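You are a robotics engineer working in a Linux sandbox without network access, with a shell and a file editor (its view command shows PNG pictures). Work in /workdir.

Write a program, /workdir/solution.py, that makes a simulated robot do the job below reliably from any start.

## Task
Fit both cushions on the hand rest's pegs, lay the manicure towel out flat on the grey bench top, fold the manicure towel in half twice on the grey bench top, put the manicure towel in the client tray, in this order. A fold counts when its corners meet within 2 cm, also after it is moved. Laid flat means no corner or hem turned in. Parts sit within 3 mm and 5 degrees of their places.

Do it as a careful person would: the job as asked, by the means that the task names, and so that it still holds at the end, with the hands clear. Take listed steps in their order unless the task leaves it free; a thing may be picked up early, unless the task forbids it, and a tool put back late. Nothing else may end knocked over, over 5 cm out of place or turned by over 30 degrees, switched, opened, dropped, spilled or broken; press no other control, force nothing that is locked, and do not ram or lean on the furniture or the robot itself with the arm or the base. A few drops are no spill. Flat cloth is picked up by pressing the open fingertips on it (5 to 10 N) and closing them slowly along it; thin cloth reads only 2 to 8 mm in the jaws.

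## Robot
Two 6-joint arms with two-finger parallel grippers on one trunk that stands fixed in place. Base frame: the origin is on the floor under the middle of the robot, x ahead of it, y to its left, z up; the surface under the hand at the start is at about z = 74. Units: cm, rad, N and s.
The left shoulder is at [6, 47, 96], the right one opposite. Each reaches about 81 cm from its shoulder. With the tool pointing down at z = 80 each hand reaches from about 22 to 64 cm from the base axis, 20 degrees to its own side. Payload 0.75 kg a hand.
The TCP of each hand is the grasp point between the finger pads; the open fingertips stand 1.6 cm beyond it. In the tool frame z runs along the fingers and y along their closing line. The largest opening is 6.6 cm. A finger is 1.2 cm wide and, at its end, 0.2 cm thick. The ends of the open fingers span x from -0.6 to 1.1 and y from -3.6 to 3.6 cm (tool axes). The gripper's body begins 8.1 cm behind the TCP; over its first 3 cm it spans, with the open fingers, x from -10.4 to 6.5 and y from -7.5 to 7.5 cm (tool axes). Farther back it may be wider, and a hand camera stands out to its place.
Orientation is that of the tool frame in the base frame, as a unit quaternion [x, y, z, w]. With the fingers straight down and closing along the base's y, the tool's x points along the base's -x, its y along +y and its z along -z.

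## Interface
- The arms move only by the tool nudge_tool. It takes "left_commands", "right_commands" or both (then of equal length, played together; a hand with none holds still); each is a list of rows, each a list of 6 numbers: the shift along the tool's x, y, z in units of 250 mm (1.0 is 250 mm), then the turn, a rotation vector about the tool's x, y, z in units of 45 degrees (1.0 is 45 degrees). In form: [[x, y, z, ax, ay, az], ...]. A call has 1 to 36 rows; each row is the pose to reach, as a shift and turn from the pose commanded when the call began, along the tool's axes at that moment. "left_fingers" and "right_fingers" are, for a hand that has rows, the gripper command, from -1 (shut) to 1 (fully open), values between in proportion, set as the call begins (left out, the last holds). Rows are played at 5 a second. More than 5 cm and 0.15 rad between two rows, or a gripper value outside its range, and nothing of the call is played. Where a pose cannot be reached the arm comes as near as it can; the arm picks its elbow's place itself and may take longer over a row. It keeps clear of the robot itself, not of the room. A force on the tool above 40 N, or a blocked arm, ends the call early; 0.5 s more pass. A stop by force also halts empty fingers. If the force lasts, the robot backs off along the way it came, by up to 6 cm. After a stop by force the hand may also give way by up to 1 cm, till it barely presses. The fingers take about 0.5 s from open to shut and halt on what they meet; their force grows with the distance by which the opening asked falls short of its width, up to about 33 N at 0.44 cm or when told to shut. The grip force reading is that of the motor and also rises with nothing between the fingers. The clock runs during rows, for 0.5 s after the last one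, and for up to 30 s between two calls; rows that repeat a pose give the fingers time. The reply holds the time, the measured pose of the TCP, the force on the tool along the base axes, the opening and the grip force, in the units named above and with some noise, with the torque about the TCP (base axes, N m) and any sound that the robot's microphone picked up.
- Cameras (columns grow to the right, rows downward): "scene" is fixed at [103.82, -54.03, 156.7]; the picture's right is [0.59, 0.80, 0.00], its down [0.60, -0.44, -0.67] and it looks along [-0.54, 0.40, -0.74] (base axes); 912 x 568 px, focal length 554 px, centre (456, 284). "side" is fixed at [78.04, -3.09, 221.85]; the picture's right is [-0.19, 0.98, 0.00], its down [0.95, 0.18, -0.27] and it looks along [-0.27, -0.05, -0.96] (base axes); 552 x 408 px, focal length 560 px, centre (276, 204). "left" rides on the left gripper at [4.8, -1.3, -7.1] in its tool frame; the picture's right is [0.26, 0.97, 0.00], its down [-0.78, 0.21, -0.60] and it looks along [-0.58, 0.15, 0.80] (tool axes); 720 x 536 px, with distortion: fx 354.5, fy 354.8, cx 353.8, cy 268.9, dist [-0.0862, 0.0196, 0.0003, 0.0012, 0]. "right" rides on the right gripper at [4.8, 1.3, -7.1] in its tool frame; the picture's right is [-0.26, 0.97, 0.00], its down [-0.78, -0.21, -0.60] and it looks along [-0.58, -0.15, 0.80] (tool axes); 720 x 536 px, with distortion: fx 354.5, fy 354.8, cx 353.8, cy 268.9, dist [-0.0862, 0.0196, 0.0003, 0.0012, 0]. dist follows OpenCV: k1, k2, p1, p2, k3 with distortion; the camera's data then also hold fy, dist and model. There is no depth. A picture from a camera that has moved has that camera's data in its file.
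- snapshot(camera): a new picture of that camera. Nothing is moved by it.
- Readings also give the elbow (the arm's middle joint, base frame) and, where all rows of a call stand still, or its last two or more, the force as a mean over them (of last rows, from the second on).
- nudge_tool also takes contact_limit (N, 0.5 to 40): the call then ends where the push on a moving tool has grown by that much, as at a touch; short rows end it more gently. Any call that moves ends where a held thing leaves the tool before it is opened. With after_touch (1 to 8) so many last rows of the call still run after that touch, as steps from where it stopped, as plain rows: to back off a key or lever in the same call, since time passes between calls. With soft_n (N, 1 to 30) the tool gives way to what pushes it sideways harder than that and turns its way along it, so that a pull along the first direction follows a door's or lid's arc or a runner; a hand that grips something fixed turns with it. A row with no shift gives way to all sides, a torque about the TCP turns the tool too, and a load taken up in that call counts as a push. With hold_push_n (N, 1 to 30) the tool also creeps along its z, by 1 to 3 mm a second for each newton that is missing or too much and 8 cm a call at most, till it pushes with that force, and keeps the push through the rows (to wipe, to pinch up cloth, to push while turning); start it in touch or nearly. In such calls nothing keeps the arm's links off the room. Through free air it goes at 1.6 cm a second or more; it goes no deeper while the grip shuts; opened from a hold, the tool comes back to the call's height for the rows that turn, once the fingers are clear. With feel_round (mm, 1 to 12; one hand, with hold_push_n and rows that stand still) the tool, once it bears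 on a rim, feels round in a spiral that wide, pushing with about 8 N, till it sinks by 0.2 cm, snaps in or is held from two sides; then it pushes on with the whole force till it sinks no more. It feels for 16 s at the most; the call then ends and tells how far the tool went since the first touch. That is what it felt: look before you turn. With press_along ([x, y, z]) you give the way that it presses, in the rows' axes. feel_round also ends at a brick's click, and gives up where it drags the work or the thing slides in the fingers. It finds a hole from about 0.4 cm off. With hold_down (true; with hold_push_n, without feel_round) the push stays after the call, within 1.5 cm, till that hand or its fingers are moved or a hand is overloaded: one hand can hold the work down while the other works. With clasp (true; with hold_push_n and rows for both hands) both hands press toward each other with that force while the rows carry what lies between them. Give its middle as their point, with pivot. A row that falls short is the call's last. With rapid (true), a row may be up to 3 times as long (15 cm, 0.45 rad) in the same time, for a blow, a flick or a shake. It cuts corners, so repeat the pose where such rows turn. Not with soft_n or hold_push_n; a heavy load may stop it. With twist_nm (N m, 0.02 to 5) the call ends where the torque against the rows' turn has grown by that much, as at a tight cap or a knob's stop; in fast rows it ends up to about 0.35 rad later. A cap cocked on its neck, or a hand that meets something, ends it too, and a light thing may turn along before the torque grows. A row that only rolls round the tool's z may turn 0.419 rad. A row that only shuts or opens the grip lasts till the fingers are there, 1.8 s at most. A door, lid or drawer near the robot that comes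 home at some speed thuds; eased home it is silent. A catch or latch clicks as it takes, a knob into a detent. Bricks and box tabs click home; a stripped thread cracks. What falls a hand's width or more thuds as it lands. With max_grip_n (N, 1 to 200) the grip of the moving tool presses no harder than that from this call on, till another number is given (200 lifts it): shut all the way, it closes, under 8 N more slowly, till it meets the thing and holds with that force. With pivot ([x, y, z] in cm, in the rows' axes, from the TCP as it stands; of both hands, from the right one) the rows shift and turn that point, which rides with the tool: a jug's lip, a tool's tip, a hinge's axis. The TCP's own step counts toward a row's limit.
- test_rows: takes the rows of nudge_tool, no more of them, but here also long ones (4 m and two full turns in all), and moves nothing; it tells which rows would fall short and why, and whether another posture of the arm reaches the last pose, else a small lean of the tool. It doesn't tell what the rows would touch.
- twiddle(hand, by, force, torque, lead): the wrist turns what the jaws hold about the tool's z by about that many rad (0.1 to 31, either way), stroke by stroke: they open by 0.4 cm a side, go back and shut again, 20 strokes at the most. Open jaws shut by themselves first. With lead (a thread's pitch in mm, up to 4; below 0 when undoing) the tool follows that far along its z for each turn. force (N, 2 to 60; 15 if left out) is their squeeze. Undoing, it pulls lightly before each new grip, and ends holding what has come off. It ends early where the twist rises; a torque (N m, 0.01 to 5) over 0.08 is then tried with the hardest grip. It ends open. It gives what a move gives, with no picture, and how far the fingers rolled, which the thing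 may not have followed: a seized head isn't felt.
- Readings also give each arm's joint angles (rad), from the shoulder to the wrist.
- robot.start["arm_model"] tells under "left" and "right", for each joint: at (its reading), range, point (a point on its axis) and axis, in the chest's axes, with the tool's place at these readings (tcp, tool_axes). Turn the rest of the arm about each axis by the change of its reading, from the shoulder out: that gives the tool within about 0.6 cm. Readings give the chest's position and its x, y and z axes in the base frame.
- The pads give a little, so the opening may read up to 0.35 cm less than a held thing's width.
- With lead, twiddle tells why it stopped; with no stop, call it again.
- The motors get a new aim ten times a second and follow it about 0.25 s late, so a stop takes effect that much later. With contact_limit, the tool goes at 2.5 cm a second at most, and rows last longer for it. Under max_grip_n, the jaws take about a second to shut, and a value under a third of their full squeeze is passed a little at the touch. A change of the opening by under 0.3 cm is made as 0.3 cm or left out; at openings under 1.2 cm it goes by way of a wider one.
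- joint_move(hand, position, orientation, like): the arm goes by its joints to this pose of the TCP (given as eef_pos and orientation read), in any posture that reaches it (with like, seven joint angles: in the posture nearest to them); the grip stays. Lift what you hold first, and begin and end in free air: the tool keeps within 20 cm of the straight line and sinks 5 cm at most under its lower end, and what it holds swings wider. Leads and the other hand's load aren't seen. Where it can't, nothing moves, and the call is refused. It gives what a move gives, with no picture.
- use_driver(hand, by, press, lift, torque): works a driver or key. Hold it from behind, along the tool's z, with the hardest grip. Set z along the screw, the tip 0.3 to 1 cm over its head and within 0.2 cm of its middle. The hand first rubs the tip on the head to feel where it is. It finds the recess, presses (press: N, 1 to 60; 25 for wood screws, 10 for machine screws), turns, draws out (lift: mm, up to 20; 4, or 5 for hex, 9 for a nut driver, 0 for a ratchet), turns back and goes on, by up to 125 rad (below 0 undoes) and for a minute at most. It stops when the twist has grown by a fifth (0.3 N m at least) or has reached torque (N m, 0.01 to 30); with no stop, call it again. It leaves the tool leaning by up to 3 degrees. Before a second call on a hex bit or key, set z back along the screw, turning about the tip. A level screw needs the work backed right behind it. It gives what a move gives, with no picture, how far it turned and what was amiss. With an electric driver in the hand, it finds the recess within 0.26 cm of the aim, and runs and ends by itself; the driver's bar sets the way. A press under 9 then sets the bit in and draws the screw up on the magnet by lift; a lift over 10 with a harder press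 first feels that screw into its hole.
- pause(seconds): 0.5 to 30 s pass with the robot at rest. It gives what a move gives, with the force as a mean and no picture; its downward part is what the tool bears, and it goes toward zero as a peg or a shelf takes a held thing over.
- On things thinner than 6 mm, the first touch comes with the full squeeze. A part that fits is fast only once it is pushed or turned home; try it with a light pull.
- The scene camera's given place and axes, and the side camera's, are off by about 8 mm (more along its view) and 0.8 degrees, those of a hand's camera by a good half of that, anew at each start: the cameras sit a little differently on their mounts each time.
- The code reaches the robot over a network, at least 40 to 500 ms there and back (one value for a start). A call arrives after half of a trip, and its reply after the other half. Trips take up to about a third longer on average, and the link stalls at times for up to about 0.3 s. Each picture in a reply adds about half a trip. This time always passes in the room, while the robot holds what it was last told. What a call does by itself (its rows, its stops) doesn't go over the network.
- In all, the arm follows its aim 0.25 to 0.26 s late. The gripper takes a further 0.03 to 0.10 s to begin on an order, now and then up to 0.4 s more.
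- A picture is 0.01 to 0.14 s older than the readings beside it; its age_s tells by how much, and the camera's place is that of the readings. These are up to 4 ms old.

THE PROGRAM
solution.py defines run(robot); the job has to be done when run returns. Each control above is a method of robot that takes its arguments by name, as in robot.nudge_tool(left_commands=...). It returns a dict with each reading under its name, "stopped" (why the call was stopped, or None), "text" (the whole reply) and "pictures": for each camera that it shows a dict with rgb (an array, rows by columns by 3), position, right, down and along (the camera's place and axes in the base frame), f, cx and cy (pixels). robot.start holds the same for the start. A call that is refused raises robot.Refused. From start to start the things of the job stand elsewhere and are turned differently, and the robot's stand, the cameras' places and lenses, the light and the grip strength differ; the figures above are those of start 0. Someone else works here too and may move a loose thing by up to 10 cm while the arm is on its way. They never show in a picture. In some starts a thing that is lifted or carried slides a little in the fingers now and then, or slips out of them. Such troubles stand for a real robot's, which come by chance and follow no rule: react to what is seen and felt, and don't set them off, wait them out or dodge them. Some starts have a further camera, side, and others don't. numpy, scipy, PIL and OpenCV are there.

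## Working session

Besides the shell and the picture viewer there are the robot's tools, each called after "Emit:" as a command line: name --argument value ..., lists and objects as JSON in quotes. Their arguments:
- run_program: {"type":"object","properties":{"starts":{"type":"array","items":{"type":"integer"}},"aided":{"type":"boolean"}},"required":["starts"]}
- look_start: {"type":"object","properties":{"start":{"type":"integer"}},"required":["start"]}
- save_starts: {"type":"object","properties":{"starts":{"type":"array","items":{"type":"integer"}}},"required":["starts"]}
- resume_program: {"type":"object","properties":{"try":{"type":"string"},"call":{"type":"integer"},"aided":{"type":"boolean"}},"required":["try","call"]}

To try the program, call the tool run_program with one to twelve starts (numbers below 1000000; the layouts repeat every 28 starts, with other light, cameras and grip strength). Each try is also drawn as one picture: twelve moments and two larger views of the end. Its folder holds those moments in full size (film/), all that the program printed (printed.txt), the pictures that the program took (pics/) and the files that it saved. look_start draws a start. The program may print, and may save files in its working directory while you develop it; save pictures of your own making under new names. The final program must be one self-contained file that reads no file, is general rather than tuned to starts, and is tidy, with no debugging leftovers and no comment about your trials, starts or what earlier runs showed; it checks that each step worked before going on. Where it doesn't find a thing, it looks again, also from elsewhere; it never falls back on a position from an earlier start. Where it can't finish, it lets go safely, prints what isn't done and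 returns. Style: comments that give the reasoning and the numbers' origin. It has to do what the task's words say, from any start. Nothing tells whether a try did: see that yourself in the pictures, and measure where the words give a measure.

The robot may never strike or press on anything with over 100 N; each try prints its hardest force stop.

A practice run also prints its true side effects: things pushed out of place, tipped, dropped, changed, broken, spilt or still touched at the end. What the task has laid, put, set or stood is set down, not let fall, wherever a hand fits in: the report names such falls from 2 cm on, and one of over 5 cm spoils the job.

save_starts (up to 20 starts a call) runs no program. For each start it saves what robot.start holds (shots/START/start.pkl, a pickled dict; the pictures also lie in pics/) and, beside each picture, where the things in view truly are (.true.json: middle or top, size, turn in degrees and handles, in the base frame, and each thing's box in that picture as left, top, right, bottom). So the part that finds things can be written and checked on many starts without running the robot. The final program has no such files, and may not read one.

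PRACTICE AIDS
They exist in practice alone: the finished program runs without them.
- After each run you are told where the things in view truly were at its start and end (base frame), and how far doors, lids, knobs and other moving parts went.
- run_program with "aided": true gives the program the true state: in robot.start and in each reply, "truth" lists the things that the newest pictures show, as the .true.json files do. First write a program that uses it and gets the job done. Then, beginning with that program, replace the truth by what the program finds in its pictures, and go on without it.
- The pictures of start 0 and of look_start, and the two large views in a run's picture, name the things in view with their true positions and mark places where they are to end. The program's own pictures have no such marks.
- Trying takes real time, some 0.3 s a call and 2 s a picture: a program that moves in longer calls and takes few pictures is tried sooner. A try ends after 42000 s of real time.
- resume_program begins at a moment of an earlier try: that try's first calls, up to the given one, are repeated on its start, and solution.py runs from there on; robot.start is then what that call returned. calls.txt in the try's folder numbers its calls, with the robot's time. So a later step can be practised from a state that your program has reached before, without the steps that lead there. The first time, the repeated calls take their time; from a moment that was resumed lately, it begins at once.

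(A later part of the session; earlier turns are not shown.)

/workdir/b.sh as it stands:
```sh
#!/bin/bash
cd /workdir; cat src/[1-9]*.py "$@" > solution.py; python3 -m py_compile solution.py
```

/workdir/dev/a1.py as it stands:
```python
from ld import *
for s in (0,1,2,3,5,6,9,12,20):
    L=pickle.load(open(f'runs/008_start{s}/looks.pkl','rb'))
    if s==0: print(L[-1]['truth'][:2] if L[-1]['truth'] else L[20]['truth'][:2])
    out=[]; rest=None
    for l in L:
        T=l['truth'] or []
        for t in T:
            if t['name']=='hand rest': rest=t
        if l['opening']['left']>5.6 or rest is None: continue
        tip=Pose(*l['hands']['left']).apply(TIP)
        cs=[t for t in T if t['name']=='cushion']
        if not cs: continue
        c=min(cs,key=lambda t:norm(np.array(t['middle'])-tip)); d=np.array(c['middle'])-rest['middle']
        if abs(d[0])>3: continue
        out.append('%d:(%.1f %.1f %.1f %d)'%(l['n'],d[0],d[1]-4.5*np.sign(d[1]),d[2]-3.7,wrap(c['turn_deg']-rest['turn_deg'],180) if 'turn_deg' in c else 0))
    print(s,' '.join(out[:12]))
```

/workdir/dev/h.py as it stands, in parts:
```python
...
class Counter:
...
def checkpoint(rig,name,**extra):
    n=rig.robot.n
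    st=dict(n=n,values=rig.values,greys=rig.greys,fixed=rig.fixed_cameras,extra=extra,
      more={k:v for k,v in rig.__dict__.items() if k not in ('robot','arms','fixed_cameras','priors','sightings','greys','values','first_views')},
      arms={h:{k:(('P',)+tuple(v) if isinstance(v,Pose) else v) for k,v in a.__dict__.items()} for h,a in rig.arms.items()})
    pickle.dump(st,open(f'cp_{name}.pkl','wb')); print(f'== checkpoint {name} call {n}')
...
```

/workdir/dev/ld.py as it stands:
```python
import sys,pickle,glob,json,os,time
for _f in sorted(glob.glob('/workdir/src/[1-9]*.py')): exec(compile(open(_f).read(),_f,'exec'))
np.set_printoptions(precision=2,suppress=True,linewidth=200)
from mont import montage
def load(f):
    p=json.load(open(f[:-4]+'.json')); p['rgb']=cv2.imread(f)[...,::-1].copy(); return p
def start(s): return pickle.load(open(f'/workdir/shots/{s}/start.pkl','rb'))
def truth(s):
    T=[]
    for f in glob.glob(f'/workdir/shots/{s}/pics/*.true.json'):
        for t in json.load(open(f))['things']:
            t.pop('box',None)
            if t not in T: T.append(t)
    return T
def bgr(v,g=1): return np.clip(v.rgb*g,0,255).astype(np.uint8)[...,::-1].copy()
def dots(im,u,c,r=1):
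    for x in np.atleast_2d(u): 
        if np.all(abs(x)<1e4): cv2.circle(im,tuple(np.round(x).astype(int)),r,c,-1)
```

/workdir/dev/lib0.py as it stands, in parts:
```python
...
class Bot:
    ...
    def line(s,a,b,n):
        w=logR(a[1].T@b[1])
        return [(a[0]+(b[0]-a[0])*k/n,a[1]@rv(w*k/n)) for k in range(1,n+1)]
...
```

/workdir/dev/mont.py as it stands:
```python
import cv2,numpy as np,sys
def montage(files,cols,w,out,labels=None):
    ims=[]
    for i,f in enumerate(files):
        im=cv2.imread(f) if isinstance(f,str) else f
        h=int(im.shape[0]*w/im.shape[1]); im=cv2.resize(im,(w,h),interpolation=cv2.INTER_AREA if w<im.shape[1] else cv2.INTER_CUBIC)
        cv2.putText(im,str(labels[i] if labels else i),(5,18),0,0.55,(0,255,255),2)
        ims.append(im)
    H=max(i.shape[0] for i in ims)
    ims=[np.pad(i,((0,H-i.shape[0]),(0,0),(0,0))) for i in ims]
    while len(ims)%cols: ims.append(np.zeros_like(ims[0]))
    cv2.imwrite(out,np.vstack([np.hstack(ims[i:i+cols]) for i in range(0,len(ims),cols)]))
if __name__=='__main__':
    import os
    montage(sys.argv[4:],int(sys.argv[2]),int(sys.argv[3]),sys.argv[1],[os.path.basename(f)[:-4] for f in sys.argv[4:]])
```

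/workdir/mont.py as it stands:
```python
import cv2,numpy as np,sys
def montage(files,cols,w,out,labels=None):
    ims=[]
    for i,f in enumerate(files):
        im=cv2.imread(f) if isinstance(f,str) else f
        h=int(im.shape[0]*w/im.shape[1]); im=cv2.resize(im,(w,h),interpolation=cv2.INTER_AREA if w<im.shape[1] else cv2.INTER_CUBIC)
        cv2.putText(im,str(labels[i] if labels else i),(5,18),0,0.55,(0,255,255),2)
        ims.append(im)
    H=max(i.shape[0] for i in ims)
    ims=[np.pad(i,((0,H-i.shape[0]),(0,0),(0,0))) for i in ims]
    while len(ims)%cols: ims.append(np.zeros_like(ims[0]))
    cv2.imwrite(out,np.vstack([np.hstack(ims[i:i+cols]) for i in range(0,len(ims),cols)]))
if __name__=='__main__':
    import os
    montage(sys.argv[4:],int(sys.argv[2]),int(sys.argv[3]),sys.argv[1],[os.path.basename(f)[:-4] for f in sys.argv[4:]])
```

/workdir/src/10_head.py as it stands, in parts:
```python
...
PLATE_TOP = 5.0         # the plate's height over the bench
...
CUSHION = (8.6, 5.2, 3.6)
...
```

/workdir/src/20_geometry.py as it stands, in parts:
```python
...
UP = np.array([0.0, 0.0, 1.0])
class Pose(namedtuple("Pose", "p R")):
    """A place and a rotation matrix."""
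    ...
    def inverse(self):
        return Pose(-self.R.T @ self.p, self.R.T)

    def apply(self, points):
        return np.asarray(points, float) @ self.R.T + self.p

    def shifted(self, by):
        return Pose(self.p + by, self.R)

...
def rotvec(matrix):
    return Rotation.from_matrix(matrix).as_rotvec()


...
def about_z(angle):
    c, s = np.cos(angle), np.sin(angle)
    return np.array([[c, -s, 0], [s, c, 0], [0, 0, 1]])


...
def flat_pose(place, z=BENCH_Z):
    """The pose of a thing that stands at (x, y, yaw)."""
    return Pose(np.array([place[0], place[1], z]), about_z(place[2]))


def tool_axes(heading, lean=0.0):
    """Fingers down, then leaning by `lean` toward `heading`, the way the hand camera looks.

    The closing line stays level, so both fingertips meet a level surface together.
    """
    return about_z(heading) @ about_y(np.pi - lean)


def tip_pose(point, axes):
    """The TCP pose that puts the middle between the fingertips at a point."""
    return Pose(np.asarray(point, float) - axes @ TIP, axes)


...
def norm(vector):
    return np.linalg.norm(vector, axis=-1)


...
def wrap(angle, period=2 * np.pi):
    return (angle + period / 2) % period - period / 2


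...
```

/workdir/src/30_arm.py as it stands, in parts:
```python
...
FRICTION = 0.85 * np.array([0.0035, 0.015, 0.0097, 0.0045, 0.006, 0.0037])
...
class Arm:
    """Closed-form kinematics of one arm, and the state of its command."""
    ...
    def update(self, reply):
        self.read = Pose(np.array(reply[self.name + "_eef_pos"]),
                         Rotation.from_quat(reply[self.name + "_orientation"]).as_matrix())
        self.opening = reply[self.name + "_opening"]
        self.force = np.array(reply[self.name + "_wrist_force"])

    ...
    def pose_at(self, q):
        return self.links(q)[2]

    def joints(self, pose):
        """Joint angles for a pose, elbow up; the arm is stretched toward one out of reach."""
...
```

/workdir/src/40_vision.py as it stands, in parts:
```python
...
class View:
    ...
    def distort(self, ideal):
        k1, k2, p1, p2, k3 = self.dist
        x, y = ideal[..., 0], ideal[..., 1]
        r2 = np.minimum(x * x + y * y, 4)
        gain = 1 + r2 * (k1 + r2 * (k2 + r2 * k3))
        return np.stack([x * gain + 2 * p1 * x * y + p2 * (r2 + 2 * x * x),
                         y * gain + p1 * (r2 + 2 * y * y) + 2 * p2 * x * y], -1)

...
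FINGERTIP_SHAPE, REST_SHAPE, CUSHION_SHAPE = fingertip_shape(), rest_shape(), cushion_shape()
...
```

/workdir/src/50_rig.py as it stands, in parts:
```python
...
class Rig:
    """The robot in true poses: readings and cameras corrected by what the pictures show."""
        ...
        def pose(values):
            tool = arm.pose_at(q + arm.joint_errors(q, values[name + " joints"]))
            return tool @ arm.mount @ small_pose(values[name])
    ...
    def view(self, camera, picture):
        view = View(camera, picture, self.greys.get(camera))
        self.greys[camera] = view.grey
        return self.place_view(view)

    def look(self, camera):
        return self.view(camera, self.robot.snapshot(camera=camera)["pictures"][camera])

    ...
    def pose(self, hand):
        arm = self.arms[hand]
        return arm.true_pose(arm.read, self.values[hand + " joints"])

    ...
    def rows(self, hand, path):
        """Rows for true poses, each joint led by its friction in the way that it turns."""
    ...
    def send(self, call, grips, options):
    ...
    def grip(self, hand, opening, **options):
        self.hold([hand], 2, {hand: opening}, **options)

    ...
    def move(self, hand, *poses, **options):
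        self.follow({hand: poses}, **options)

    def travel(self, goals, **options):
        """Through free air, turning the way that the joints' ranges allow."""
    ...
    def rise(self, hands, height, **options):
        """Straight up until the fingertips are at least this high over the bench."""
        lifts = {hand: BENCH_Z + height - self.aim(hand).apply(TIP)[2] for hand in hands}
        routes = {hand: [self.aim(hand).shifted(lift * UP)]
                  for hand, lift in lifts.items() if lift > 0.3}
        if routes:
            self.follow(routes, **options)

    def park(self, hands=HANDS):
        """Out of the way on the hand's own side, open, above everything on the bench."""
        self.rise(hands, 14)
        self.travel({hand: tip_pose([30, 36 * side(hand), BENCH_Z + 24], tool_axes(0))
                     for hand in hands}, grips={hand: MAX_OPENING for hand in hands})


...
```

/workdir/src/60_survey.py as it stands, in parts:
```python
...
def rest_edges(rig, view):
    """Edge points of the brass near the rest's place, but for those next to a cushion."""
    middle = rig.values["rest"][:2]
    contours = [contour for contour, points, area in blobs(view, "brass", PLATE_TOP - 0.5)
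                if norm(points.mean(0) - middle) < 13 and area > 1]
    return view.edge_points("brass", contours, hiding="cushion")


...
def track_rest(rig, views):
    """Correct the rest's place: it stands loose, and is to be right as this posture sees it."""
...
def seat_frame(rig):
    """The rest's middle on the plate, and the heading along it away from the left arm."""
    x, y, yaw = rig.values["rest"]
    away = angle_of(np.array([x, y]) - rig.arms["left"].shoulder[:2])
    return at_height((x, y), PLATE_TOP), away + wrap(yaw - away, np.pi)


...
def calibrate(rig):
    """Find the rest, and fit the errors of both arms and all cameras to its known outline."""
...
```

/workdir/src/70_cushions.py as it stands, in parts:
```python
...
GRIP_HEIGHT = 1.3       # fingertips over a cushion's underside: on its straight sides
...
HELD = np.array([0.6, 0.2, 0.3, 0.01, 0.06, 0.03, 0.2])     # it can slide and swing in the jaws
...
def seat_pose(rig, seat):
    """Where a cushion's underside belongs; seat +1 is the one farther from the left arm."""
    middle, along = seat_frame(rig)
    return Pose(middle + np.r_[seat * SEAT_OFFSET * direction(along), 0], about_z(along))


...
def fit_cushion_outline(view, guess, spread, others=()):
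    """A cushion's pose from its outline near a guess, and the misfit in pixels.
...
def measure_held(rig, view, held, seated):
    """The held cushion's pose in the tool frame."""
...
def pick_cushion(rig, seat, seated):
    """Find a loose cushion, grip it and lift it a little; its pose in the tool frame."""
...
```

```bash
cd /workdir && sed -i "s/\['middle'\]/['centre']/g; s/turn_deg/yaw/g; /if s==0: print/d" dev/a1.py && sed -i "s/ if 'yaw' in c else 0))/)+'t%d'%c.get('tilt',0))/" dev/a1.py && python3 dev/a1.py
```

```text
0 45:(0.1 -0.6 5.4 -1)t2 47:(0.1 -0.1 2.1 -1)t1 58:(0.2 0.0 3.1 0)t3 61:(0.1 -0.2 2.6 0)t1 72:(-0.8 -0.1 3.5 -2)t2 75:(0.2 -0.2 3.3 -1)t1 82:(0.8 0.0 3.6 -1)t3 85:(0.0 -0.5 2.5 -1)t1 97:(0.3 0.3 3.2 -1)t2 116:(0.3 -0.6 4.7 -1)t1 118:(0.1 -0.7 2.2 -1)t1 128:(0.4 -0.1 3.0 -1)t3
1 63:(0.0 -0.4 5.2 -1)t1 65:(0.1 0.0 2.2 -1)t1 74:(-0.6 0.0 3.5 0)t2 77:(0.1 -0.7 3.4 -1)t1 83:(-1.0 -0.3 3.6 -1)t2 86:(0.0 -0.7 3.3 0)t1 92:(-0.9 -0.2 3.5 -1)t2 95:(0.1 -0.7 3.3 0)t1 102:(-0.9 0.0 3.6 -1)t2 124:(0.1 -0.7 5.0 -1)t1 126:(0.1 -0.5 2.4 0)t1 133:(-0.6 -0.4 3.5 -1)t2
2 55:(0.2 0.0 4.7 -1)t2 57:(0.1 0.0 2.2 0)t3 68:(0.1 0.1 0.0 1)t0 99:(-0.1 -0.3 5.0 0)t1 101:(0.2 -0.2 2.5 0)t0 114:(0.0 0.0 0.0 1)t0
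3 49:(-0.1 -0.2 4.9 -1)t1 51:(0.2 0.1 2.5 -1)t1 57:(-0.9 -0.8 4.0 -1)t2 60:(0.1 -1.0 3.3 -1)t0 67:(-1.0 -0.8 3.8 -1)t2 70:(0.2 -0.8 3.3 -1)t1 81:(-0.8 -0.9 4.0 -1)t2 84:(0.0 -0.7 2.9 -1)t1 96:(-1.0 -0.7 3.9 -2)t2 122:(0.1 -1.0 4.6 -2)t2 124:(0.1 -0.6 2.2 -2)t1 136:(-0.9 -1.3 3.9 -1)t2
5 51:(0.1 -0.7 5.2 -1)t1 53:(0.2 0.0 2.3 -1)t0 64:(-0.8 0.0 3.7 0)t2 67:(0.1 -0.3 3.2 0)t1 73:(0.1 0.0 0.0 0)t0 98:(0.2 -0.1 4.7 0)t0 100:(-0.3 0.0 2.0 -1)t1 107:(0.2 0.0 0.0 0)t0 110:(-0.5 0.1 2.4 0)t1 122:(0.1 -0.2 3.8 -1)t2 125:(0.4 -0.2 3.4 0)t1
6 52:(-0.2 0.0 4.7 0)t2 54:(0.2 0.0 2.0 0)t2 66:(0.0 0.0 0.0 0)t0 88:(-0.1 -0.7 4.9 -1)t1 90:(0.3 0.0 2.2 -1)t0 96:(-0.1 -0.7 4.0 -1)t1 99:(0.1 -0.5 2.9 -1)t1 109:(0.1 0.2 2.8 1)t1 112:(-0.3 -0.4 3.1 1)t0 125:(0.2 -0.1 0.0 1)t0
9 58:(-0.2 -0.4 4.6 -1)t0 60:(0.3 -0.2 3.1 0)t2 70:(0.1 0.0 0.0 0)t0 91:(0.1 -0.1 4.4 0)t1 93:(0.0 -0.1 2.1 0)t1 103:(-0.2 0.0 3.2 -1)t2 106:(1.7 -0.9 3.0 -2)t1 118:(-0.1 -0.8 4.5 0)t1 121:(-0.2 -0.1 2.7 -1)t0 132:(0.0 0.3 3.5 0)t2 135:(0.3 -0.5 2.5 1)t1 148:(0.1 0.0 0.0 0)t0
12 62:(-0.1 -0.4 4.7 -1)t2 64:(0.3 0.1 2.6 -1)t1 71:(-0.8 -0.4 4.2 0)t2 74:(0.1 -0.3 3.1 0)t1 82:(0.1 0.0 0.0 0)t0 103:(0.1 -0.1 4.3 -1)t1 105:(0.0 -0.2 2.2 -1)t2 111:(-0.2 0.2 3.6 -1)t1 114:(-0.3 -0.3 2.8 -4)t1 121:(-0.2 -0.0 0.0 0)t0
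20 53:(0.1 -0.2 4.8 0)t1 55:(0.1 0.0 2.3 -1)t1 65:(0.1 0.0 0.1 1)t1 85:(-0.2 -0.8 4.9 -1)t1 87:(-0.2 -0.2 2.0 -1)t2 92:(0.0 0.0 0.0 0)t0
```

```bash
cd /workdir && cat > dev/a2.py <<'E'
from ld import *
best=[]
for s in (0,1,3,5,7,10,25):
    L=pickle.load(open(f'runs/008_start{s}/looks.pkl','rb'))
    fs=sorted(f for f in glob.glob(f'runs/008_start{s}/pics/*.png') if '/000_' not in f)
    print(s,len(L),len(fs))
    for l,f in zip(L,fs):
        for t in l['truth'] or []:
            if t['name']=='cushion' and t.get('tilt',0)>60 and l['camera']=='left':
                best.append((norm(np.array(t['centre'])-l['pose'][0]),f,t['tilt']))
best.sort(); seen=set(); out=[]
for d,f,t in best:
    k=(f.split('/')[1],t//20)
    if k not in seen: seen.add(k); out.append(f); print(round(d),f,t)
montage(out[:6],3,640,'v/a.png')
E
python3 dev/a2.py
```

```text
0 112 112
1 70 70
3 60 60
5 50 50
7 48 48
10 75 75
25 65 65
9 runs/008_start1/pics/244_left.png 98
10 runs/008_start25/pics/143_left.png 180
11 runs/008_start0/pics/210_left.png 180
11 runs/008_start25/pics/159_left.png 179
11 runs/008_start0/pics/244_left.png 178
17 runs/008_start3/pics/144_left.png 98
18 runs/008_start25/pics/195_left.png 148
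18 runs/008_start25/pics/202_left.png 98
25 runs/008_start5/pics/168_left.png 180
```

View /workdir/v/a.png

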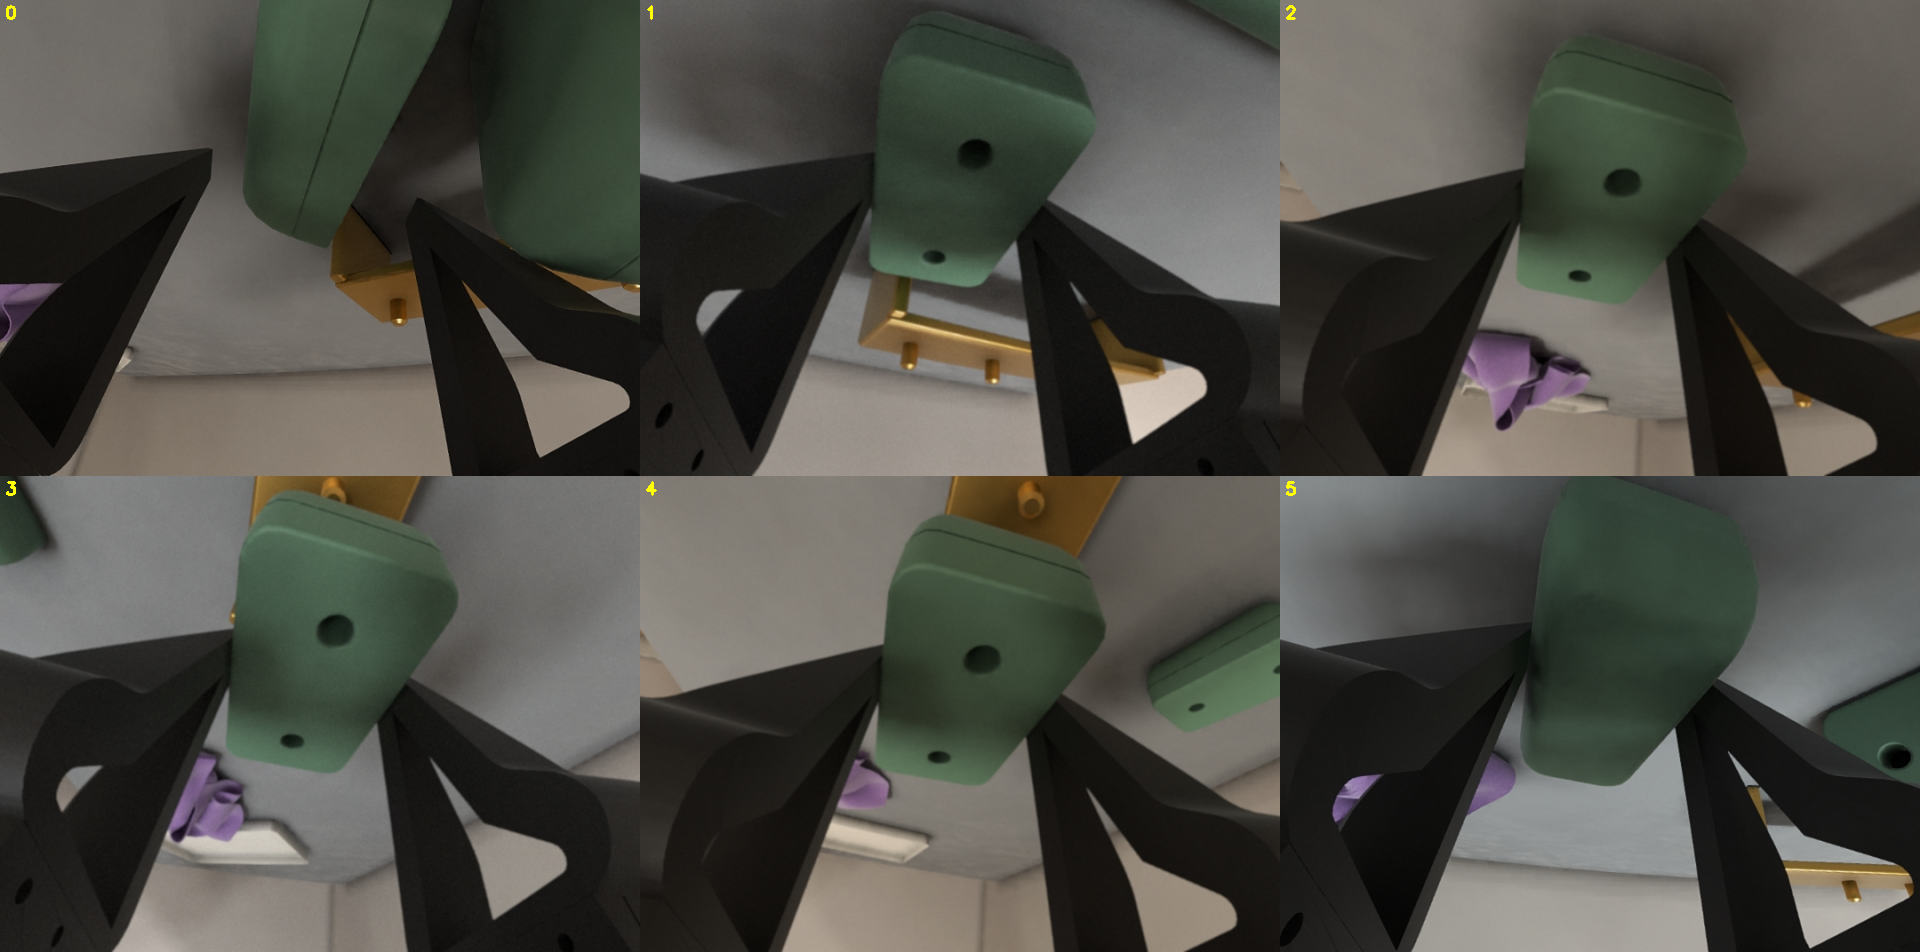

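```bash
cd /workdir && cat >> dev/h.py <<'E'
_LOG=open('log.txt','w')
def log(*a): print(*a,file=_LOG,flush=True)
def things(rig,name): return [t for t in (rig.robot.last.get('truth') or []) if t['name']==name]
E
sed -i 's/^\( *\)print(\(.*\))  # DEBUG/\1log(\2)  # DEBUG/' src/*.py
cat > dev/e3.py <<'E'
def tr(rig):
    c=things(rig,'cushion'); r=things(rig,'hand rest')
    if r: tr.r=r[0]
    c=max(c,key=lambda t:t['centre'][2]); d=np.array(c['centre'])-tr.r['centre']
    return np.array([d[0],d[1]+4.5,d[2]-3.7,wrap(c['yaw']-tr.r['yaw'],180),c.get('tilt',0)])
def run(robot):
    rig=Rig(Counter(robot)); calibrate(rig); checkpoint(rig,'cal')
    for k in range(3):
        try: held=pick_cushion(rig,1,()); break
        except Failed as e: log(e); rig.grip('left',6.6); rig.park(['left'])
    rig.rise(["left"], PLATE_TOP + CUSHION[2] + GRIP_HEIGHT + 1.0)
    rig.travel({"left": (seat_pose(rig, -1) @ held.inverse()).shifted((CUSHION[2] + 1.0) * UP)})
    views=[rig.look('left')]; arm=rig.arms['left']
    for k in range(3):
        rig.move("left", (seat_pose(rig, 1) @ held.inverse()).shifted(3.6* UP), speed=1.0)
        for lift in (2.8,2.3,2.0,1.75,1.55,1.0,.4):
            home=seat_pose(rig,1)@held.inverse(); goal=home.shifted(lift*UP)
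            rig.move('left',goal,speed=.3)
            dq=(arm.joints(arm.read)-arm.aim)*1000
            v=rig.look('left'); t=tr(rig)
            if lift in (2.8,2.0):
                track_rest(rig,views+[v]); held=measure_held(rig,v,held,()); views=[]
            c=rig.pose('left')@held; S=seat_pose(rig,1)
            log(lift,'est',c.p-S.p,np.degrees(rotvec(c.R@S.R.T)).round(1),'true',t,'dq',dq.round(0),'lag',(arm.lag/FRICTION).round(1))
        rig.move('left',rig.pose('left').shifted(3.5*UP),speed=1)
E
./b.sh dev/h.py dev/e3.py
```

```text
(no output)
```

Emit:
run_program --starts '[0,3]' --aided true

```text
start 0: the program ran to its end; ended at 111 s after 99 calls; force stops 0; side effects: tw cushion is still touched; picture: runs/009_start0/film.png
truly, at the start (base frame, cm): cushion middle [41.9, 29.2, 75.8], turned 138.0 degrees; cushion middle [49.0, 9.1, 75.8], turned -28.0 degrees; manicure towel middle [46.2, -9.8, 76.1], its own corners [[46.4, -2.0, 74.1], [36.1, -8.7, 74.1], [50.8, -13.9, 74.4], [48.3, -3.2, 77.5]], 23% lying open; grey bench top top [63.0, -10.0, 74.0], turned -90.0 degrees; tray top [50.3, -44.0, 74.4], turned -98.0 degrees; hand rest middle [59.0, 24.5, 77.1], turned -90.0 degrees; client tray middle [50.3, -44.0, 75.1], turned -98.0 degrees
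truly, at the end (base frame, cm): cushion middle [41.9, 29.2, 75.8], turned 138.0 degrees; cushion middle [58.9, 19.2, 83.6], turned -91.0 degrees; manicure towel middle [46.2, -9.8, 76.1], its own corners [[46.4, -2.0, 74.1], [36.1, -8.7, 74.1], [50.8, -13.9, 74.4], [48.3, -3.2, 77.5]], 23% lying open; grey bench top top [63.0, -10.0, 74.0], turned -90.0 degrees; tray top [50.3, -44.0, 74.4], turned -98.0 degrees; hand rest middle [59.0, 24.5, 77.1], turned -90.0 degrees; client tray middle [50.3, -44.0, 75.1], turned -98.0 degrees
== checkpoint cal call 30

start 3: the program crashed; ended at 119 s after 78 calls; force stops 0; side effects: tw cushion is still touched; picture: runs/009_start3/film.png
truly, at the start (base frame, cm): cushion middle [37.2, 23.8, 75.8], turned -175.0 degrees; cushion middle [33.6, 1.0, 75.8], turned -16.0 degrees; manicure towel middle [45.5, -15.5, 76.0], its own corners [[45.3, -5.8, 74.1], [34.8, -14.6, 74.1], [51.1, -20.8, 74.1], [48.4, -7.6, 74.3]], 27% lying open; grey bench top top [53.0, -15.0, 74.0], turned -90.0 degrees; tray top [47.4, -48.6, 74.4], turned -72.0 degrees; hand rest middle [49.0, 19.5, 77.1], turned -90.0 degrees; client tray middle [47.4, -48.6, 75.1], turned -72.0 degrees
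truly, at the end (base frame, cm): cushion middle [48.9, 14.7, 84.1], turned -91.0 degrees; cushion middle [33.6, 1.0, 75.8], turned -16.0 degrees; manicure towel middle [45.5, -15.5, 76.0], its own corners [[45.3, -5.8, 74.1], [34.8, -14.6, 74.1], [51.1, -20.8, 74.1], [48.4, -7.6, 74.3]], 27% lying open; grey bench top top [53.0, -15.0, 74.0], turned -90.0 degrees; tray top [47.4, -48.6, 74.4], turned -72.0 degrees; hand rest middle [49.0, 19.5, 77.1], turned -90.0 degrees; client tray middle [47.4, -48.6, 75.1], turned -72.0 degrees
== checkpoint cal call 34
Traceback (most recent call last):
  File "solution.py", line 1080, in run
    track_rest(rig,views+[v]); held=measure_held(rig,v,held,()); views=[]
    ~~~~~~~~~~^^^^^^^^^^^^^^^
  File "solution.py", line 733, in track_rest
    raise Failed("the hand rest is not where it was")
<run_path>.Failed: the hand rest is not where it was
```

```bash
cd /workdir && for s in 0 3; do grep -v track runs/009_start$s/log.txt | sed 's/  */ /g'; echo; done
```

```text
2.8 est [-0.33 0.17 2.57] [-0.9 0.7 -0.8] true [-0.2 -0.2 2.5 -1. 1. ] dq [-2. 8. -9. 1. 12. -3.] lag [-1. 1. 1. -1. -1. -1.]
2.3 est [ 0.3 -0.01 2.5 ] [-0. -0.5 -0. ] true [ 0.5 -0.4 2.4 0. 1. ] dq [ 1. 3. -13. 2. 2. 0.] lag [-1. 1. -1. 1. -1. -1.]
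2.0 est [-0.26 0.22 1.41] [-0.4 0.4 0.5] true [-0.1 -0.4 1.3 0. 1. ] dq [ -0. -0. 22. -6. -18. 1.] lag [-1. 1. 1. -1. -1. 1.]
1.75 est [0.11 0.13 2.33] [ 0.2 -0.5 -0.2] true [ 0.3 -0.5 2.2 0. 1. ] dq [ 0. -10. -2. 7. 6. 1.] lag [-1. 1. -1. 1. 1. -1.]
1.55 est [-0.05 -0.15 1.31] [-0.1 0.2 -0. ] true [ 0.1 -0.8 1.2 0. 1. ] dq [-2. 7. -5. -3. 1. -1.] lag [-1. 1. 1. -1. -1. 0.8]
1.0 est [ 0. -0.14 1.29] [-0.1 0. -0.2] true [ 0.1 -0.8 1.2 0. 1. ] dq [ -1. 0. -10. -1. 10. -1.] lag [ 1. 0.7 1. 1. -1. 1. ]
0.4 est [ 0.19 -0.18 1.23] [-0.6 -0.4 0. ] true [ 0.3 -0.8 1.2 0. 0. ] dq [ 1. -9. -8. -7. 7. -0.] lag [ 1. 1. 1. -0.4 -1. 1. ]
2.8 est [ 0.13 -0.19 3.06] [ 0.1 -0.3 0.1] true [ 0.1 -0.7 3. 0. 1. ] dq [-3. -5. 0. 5. -0. -1.] lag [-1. 1. 1. 1. -1. 1.]
2.3 est [0.04 0.13 2.32] [-0.1 -0.1 0.4] true [ 0.1 -0.4 2.3 0. 1. ] dq [ 2. -5. 9. -1. -8. -2.] lag [ 1. 1. 1. -1. -1. 1.]
2.0 est [ 0.24 -0. 2.65] [-0.6 -0.4 0.3] true [ 0.2 -0.7 2.6 0. 0. ] dq [ 1. -7. -5. -6. 0. -3.] lag [-1. 1. -1. -1. 0.3 1. ]
1.75 est [-0.08 0.08 1.68] [ 0.4 -0.3 -0.3] true [-0.1 -0.6 1.6 -1. 1. ] dq [-2. -6. 13. 8. -8. 5.] lag [-1. 1. 1. 1. -1. 1.]
1.55 est [ 0.04 -0.01 1.77] [ 0.2 0.3 -0.2] true [ 0.1 -0.7 1.7 -1. 1. ] dq [ -0. 6. -20. 3. 19. -4.] lag [ 1. 1. -1. -1. 1. -1.]
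1.0 est [ 0.12 -0.08 1.26] [-0.6 0.3 0.4] true [ 0.1 -0.7 1.2 0. 1. ] dq [ 4. 4. -14. -10. 11. -4.] lag [ 1. 1. 1. -1. -1. 1.]
0.4 est [ 0.25 -0.16 1.23] [-0.6 -0.9 0.4] true [ 0.2 -0.8 1.2 0. 0. ] dq [ 0. -16. 5. -5. -8. -2.] lag [-1. 1. 1. 1. -1. 1.]
2.8 est [ 0.18 -0.22 3.48] [-0.5 -0.4 0.2] true [ 0.2 -0.8 3.4 0. 0. ] dq [ 0. -9. -6. -1. 4. -3.] lag [ 0.1 1. 1. -1. -1. 1. ]
2.3 est [-0.05 0.14 2.26] [-0.1 -0.1 0. ] true [ 0. -0.4 2.2 -1. 1. ] dq [ 2. -7. 14. -1. -9. 5.] lag [ 1. 1. 1. 1. -1. 1.]
2.0 est [0.07 0.1 2.4 ] [-0.2 -0.3 -0.1] true [ 0.1 -0.7 2.4 -1. 1. ] dq [-2. -4. -5. 2. 4. -1.] lag [-1. 1. -1. 1. 1. -1.]
1.75 est [ 0.33 -0.2 1.76] [-0.1 -0.6 -0. ] true [ 0.3 -1. 1.7 -1. 1. ] dq [ -2. 7. -14. 3. -5. -2.] lag [-1. 1. -1. 1. -1. -1.]
1.55 est [-0.17 0.16 1.29] [-0.1 0.7 0.1] true [-0.1 -0.6 1.2 -1. 1. ] dq [ 4. 4. 1. -5. 6. 2.] lag [ 1. -1. 1. -1. -0.6 1. ]
1.0 est [-0.1 0.08 1.26] [-0.1 0. -0.1] true [-0.1 -0.7 1.2 -1. 1. ] dq [ 1. -9. 9. -2. 1. 3.] lag [-1. 0.6 1. 1. -1. 1. ]
0.4 est [ 0.35 -0.18 1.25] [-0.1 -0.8 -0.2] true [ 0.3 -1. 1.2 -1. 1. ] dq [ -2. -5. -19. 5. 10. -3.] lag [-1. 1. -1. 1. -1. 1.]

no upright cushion is where it was seen
2.8 est [-0.02 0.12 2.78] [0. 0. 0.1] true [0. 0. 2.8 0. 0. ] dq [-0. 3. -1. -2. -2. 1.] lag [ 1. 1. 1. -1. -1. 1.]
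2.3 est [-0.28 0.09 2.02] [ 0.4 0.7 -0.1] true [-0.2 -0.1 2. 0. 1. ] dq [-1. 4. 1. -1. 8. 0.] lag [-1. 1. 1. -1. -1. 1.]
2.0 est [0.14 0.02 2.06] [-0.1 0. -0.1] true [ 0.2 -0.1 2.1 -1. 0. ] dq [ 2. 1. -5. -0. 5. 6.] lag [ 1. 0.9 1. -0.6 -1. 1. ]
1.75 est [ 0.25 -0.09 1.93] [-0.4 -0.4 0. ] true [ 0.2 -0.2 1.9 -1. 0. ] dq [ 2. -1. -3. -3. -5. 4.] lag [-1. 1. 1. 1. -1. -1.]
1.55 est [-0.03 0.02 1.55] [ 0.2 -0.3 0. ] true [-0.1 -0.1 1.6 -1. 0. ] dq [-3. -3. 5. 7. -5. -5.] lag [-1. 1. 1. 1. 0.2 -1. ]
1.0 est [-0.03 -0.09 1.19] [-0.3 0. 0.4] true [ 0. -0.2 1.2 0. 0. ] dq [ 0. -5. 3. -5. -2. -5.] lag [ 1. 1. 0.7 -1. -1. 1. ]
0.4 est [ 0.11 -0.08 1.15] [-0.3 -0.4 -0. ] true [ 0.1 -0.2 1.2 -1. 0. ] dq [ 0. -13. -3. -1. 7. 0.] lag [ 0.5 1. 1. 1. -1. 1. ]
```

```bash
cd /workdir && grep track runs/009_start0/log.txt | head -3; cat >> dev/ld.py <<'E'

def load_run(run,cp='cal'):
    st=pickle.load(open(f'{run}/cp_{cp}.pkl','rb')); rig=Rig.__new__(Rig)
    rig.values=st['values']; rig.greys=st['greys']; rig.fixed_cameras=st['fixed']; rig.priors={}; rig.sightings=[]; rig.arms={}
    rig.__dict__.update(st['more'])
    for h,d in st['arms'].items():
        a=Arm.__new__(Arm); a.__dict__.update({k:(Pose(*v[1:]) if isinstance(v,tuple) and len(v) and isinstance(v[0],str) else v) for k,v in d.items()}); rig.arms[h]=a
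    L=pickle.load(open(f'{run}/looks.pkl','rb'))
    fs=sorted((f for f in glob.glob(f'{run}/pics/*.png') if '/000_' not in f),key=lambda f:int(os.path.basename(f).split('_')[0]))
    for l,f in zip(L,fs[-len(L):]): l['file']=f
    return rig,L
def log(*a): pass
def draw(im,view,shape,pose,c):
    for part in shape:
        h=cv2.convexHull((lambda l:(l[:,:2]/np.maximum(l[:,2:],.5)))((view.pose.inverse()@pose).apply(part)).astype(np.float32))[:,0]
        h=np.concatenate([np.linspace(a,b,12) for a,b in zip(h,np.roll(h,-1,0))])
        u=view.distort(h)*view.focal+view.centre
        cv2.polylines(im,[np.round(u*8).astype(np.int32)],True,c,1,cv2.LINE_AA,3)
E
cat > dev/a3.py <<'E'
from ld import *
ims=[]
for run in ['runs/008_start%d'%s for s in (0,1,2,3,5,6,7,9,10,12,20,25)]+['runs/009_start0','runs/009_start3']:
    rig,L=load_run(run); rest=None; out=[]; n=0
    for l in L:
        T=l['truth'] or []
        for t in T:
            if t['name']=='hand rest': rest=t
        if l['opening']['left']>5.6 or rest is None or l['camera']!='left': continue
        tool=Pose(*l['hands']['left']); cs=[t for t in T if t['name']=='cushion']
        c=min(cs,key=lambda t:norm(np.array(t['centre'])-tool.p)); d=np.array(c['centre'])-rest['centre']-[0,0,3.7]
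        if abs(d[0])>3: continue
        v=rig.view('left',load(l['file']))
        lean=np.radians(np.round(np.degrees(np.arccos(-tool.R[2,2]))/10)*10)
        held=tip_pose(GRIP_HEIGHT * UP, tool_axes(0, lean)).inverse()
        pose,m=fit_cushion_outline(v,tool@held,HELD)
        mid,al=seat_frame(rig)
        est=about_z(al+np.pi/2).T@(pose.apply([0,0,1.8])-mid)-[0,0,1.8]
        out.append(str(est-d)); n+=1
        if n==1 and len(ims)<8:
            im=bgr(v,1.2); draw(im,v,REST_SHAPE,flat_pose(rig.values['rest']),(255,0,0)); dots(im,v.distort(rest_edges(rig,v))*v.focal+v.centre,(0,0,255)); cv2.imwrite(f'v/o{len(ims)}.png',im[:300,200:580]); ims.append(f'v/o{len(ims)}.png')
        if n==2: break
    print(run[5:],' '.join(out))
montage(ims,4,480,'v/a.png')
E
python3 dev/a3.py
```

```text
track [ 0.07 -0.2   0.01] [0.42 0.63] [37, 96]
track [ 0.04 -0.21 -0.  ] [0.33] [117]
track [-0.12  0.09 -0.01] [0.08] [69]
008_start0 [-0.11  0.2   0.04] [-0.05  0.29  0.1 ]
008_start1 [-0.02  0.17 -0.07] [-0.04  0.22 -0.04]
008_start2 [-0.03  0.07 -0.08] [-0.03  0.14 -0.1 ]
008_start3 [-0.1   0.16 -0.06] [-0.    0.06 -0.01]
008_start5 [-0.02  0.13 -0.01] [-0.04  0.21 -0.01]
008_start6 [-0.05  0.13 -0.11] [-0.1   0.2   0.01]
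008_start7 [-0.    0.07 -0.06] [ 0.    0.08 -0.01]
008_start9 [-0.06  0.1  -0.06] [ 0.09  0.08 -0.08]
008_start10 [ 0.01  0.17 -0.02] [-0.05  0.07 -0.06]
008_start12 [-0.05  0.03 -0.08] [-0.   -0.   -0.05]
008_start20 [ 0.03  0.16 -0.03] [0.01 0.14 0.05]
008_start25 [-0.09  0.09 -0.1 ] [-0.06  0.22  0.  ]
009_start0 [-0.1   0.16  0.02] [0.   0.2  0.06]
009_start3 [-0.11  0.08 -0.  ] [-0.05  0.05 -0.03]
```

View /workdir/v/a.png

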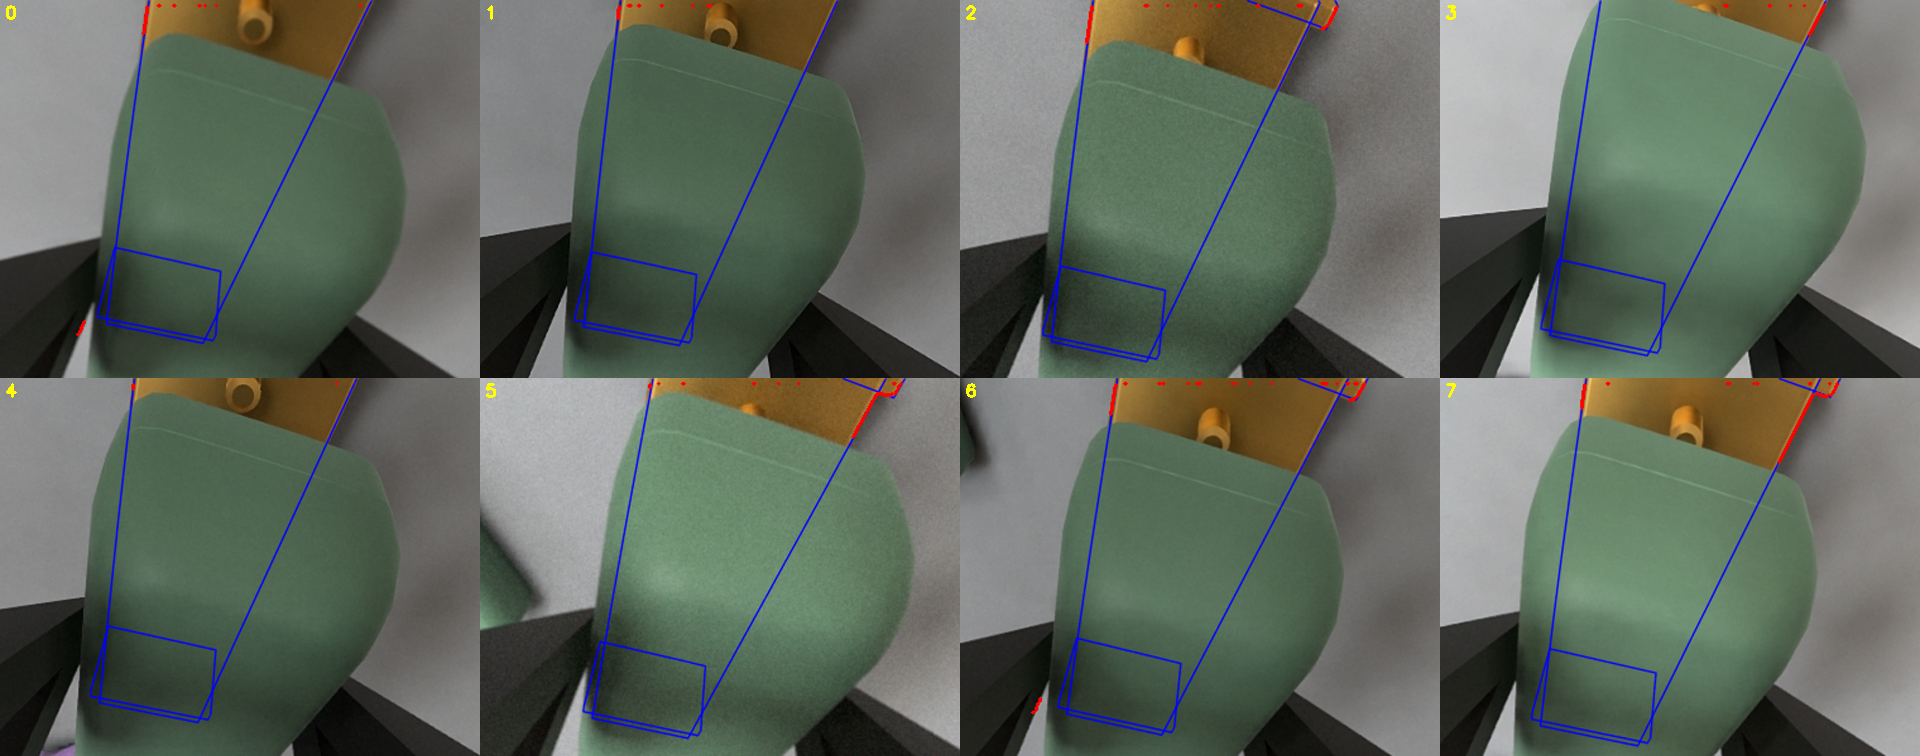

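```bash
cd /workdir && cat > dev/e4.py <<'E'
def run(robot):
    rig=Rig(Counter(robot)); arm=rig.arms['left']; cmd=arm.read; rec=[]
    def go(qs):
        nonlocal cmd
        inv=cmd.inverse(); rows=[]
        for q in qs:
            st=inv@arm.pose_at(q); rows.append(np.r_[st.p/25,rotvec(st.R)/(np.pi/4)].tolist())
        r=rig.send({'left_commands':rows},None,{}); cmd=arm.pose_at(qs[-1])
        rec.append((qs[-1],np.delete(r['left_joint angles'],2),arm.joints(arm.read),len(qs),r['time']))
    for P,lean in (((59,20,90),20),((49,20,90),20)):
        q0=arm.joints(cmd); q1=arm.joints(tip_pose(P,tool_axes(-np.pi/2,np.radians(lean))))
        go([q0+(q1-q0)*s for s in np.linspace(0,1,31)[1:]])
        for amp,n in ((1,8),(1,2)):
            tri=np.r_[np.arange(1,n+1),np.arange(n-1,-n-1,-1),np.arange(-n+1,n+1),np.arange(n-1,-1,-1)]/n
            for t in tri: go([q1+amp*t*np.array([.016,.04,.032,.02,.024,.016])])
        robot.pause(seconds=3); go([q1])
    pickle.dump(rec,open('rec.pkl','wb'))
E
./b.sh dev/h.py dev/e4.py
```

```text
(no output)
```

Emit:
run_program --starts '[0]'

```text
start 0: the program ran to its end; ended at 126 s after 126 calls; force stops 0; side effects: none; picture: runs/010_start0/film.png
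truly, at the start (base frame, cm): cushion middle [41.9, 29.2, 75.8], turned 138.0 degrees; cushion middle [49.0, 9.1, 75.8], turned -28.0 degrees; manicure towel middle [46.2, -9.8, 76.1], its own corners [[46.4, -2.0, 74.1], [36.1, -8.7, 74.1], [50.8, -13.9, 74.4], [48.3, -3.2, 77.5]], 23% lying open; grey bench top top [63.0, -10.0, 74.0], turned -90.0 degrees; tray top [50.3, -44.0, 74.4], turned -98.0 degrees; hand rest middle [59.0, 24.5, 77.1], turned -90.0 degrees; client tray middle [50.3, -44.0, 75.1], turned -98.0 degrees
truly, at the end (base frame, cm): cushion middle [41.9, 29.2, 75.8], turned 138.0 degrees; cushion middle [49.0, 9.1, 75.8], turned -28.0 degrees; manicure towel middle [46.2, -9.8, 76.1], its own corners [[46.4, -2.0, 74.1], [36.1, -8.7, 74.1], [50.8, -13.9, 74.4], [48.3, -3.2, 77.5]], 23% lying open; grey bench top top [63.0, -10.0, 74.0], turned -90.0 degrees; tray top [50.3, -44.0, 74.4], turned -98.0 degrees; hand rest middle [59.0, 24.5, 77.1], turned -90.0 degrees; client tray middle [50.3, -44.0, 75.1], turned -98.0 degrees
```

```bash
cd /workdir && cat > dev/a4.py <<'E'
from ld import *
rec=pickle.load(open('runs/010_start0/rec.pkl','rb')); n=len(rec)//2
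im=np.full((800,1800,3),255,np.uint8)
for h,R in enumerate((rec[:n],rec[n:])):
    c=np.array([r[0] for r in R]); q=np.array([r[1] for r in R]); q2=np.array([r[2] for r in R])
    print('read vs ik',(q-q2).mean(0)*1000,(q-q2).std(0)*1000)
    for j in range(6):
        o=np.array([150+300*j,200+400*h]); k=130/abs(c[:,j]-c[0,j]).max()
        cv2.line(im,tuple(o+[-130,130]),tuple(o+[130,-130]),(200,200,200))
        P=np.c_[o[0]+k*(c[:,j]-c[0,j]),o[1]-k*(q[:,j]-c[0,j])].astype(np.int32)
        cv2.polylines(im,[P[:49]],False,(255,0,0)); cv2.polylines(im,[P[48:]],False,(0,0,255)); dots(im,P,(0,0,0),2)
        cv2.putText(im,'j%d +-%.0f'%(j,130/k*1000),tuple(o-[140,170]),0,.6,(0,0,0))
    print(((c-q)*1000).round(0)[[0,7,8,23,24,39,40,-2,-1]].astype(int).tolist())
cv2.imwrite('v/a.png',im)
E
python3 dev/a4.py
```

```text
read vs ik [  710.94     0.38    -1.11   669.9      0.6  -2478.74] [16.01  1.21  2.33 22.1   1.72 17.47]
[[-720, 2, -2, -666, -3, 2468], [-692, 4, 3, -637, -1, 2502], [-690, 9, -8, -628, 7, 2505], [-742, -41, 8, -703, -8, 2451], [-746, -43, 11, -709, -9, 2445], [-695, -3, 14, -631, -5, 2502], [-690, -1, 18, -628, -5, 2504], [-716, -45, 12, -661, -12, 2475], [-716, -43, 17, -664, -12, 2475]]
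read vs ik [  858.11     0.07    -0.56   712.67     0.46 -2555.49] [16.81  0.82  1.11 21.01  1.39 18.23]
[[-863, -37, 15, -710, -10, 2546], [-841, 0, 11, -681, 2, 2572], [-837, 3, 12, -674, -4, 2578], [-891, -35, -1, -745, -14, 2523], [-897, -35, -2, -747, -12, 2513], [-841, 7, 13, -679, -1, 2571], [-837, 9, 12, -674, -2, 2580], [-863, -31, -1, -703, -15, 2546], [-865, -30, 2, -703, -15, 2546]]
```

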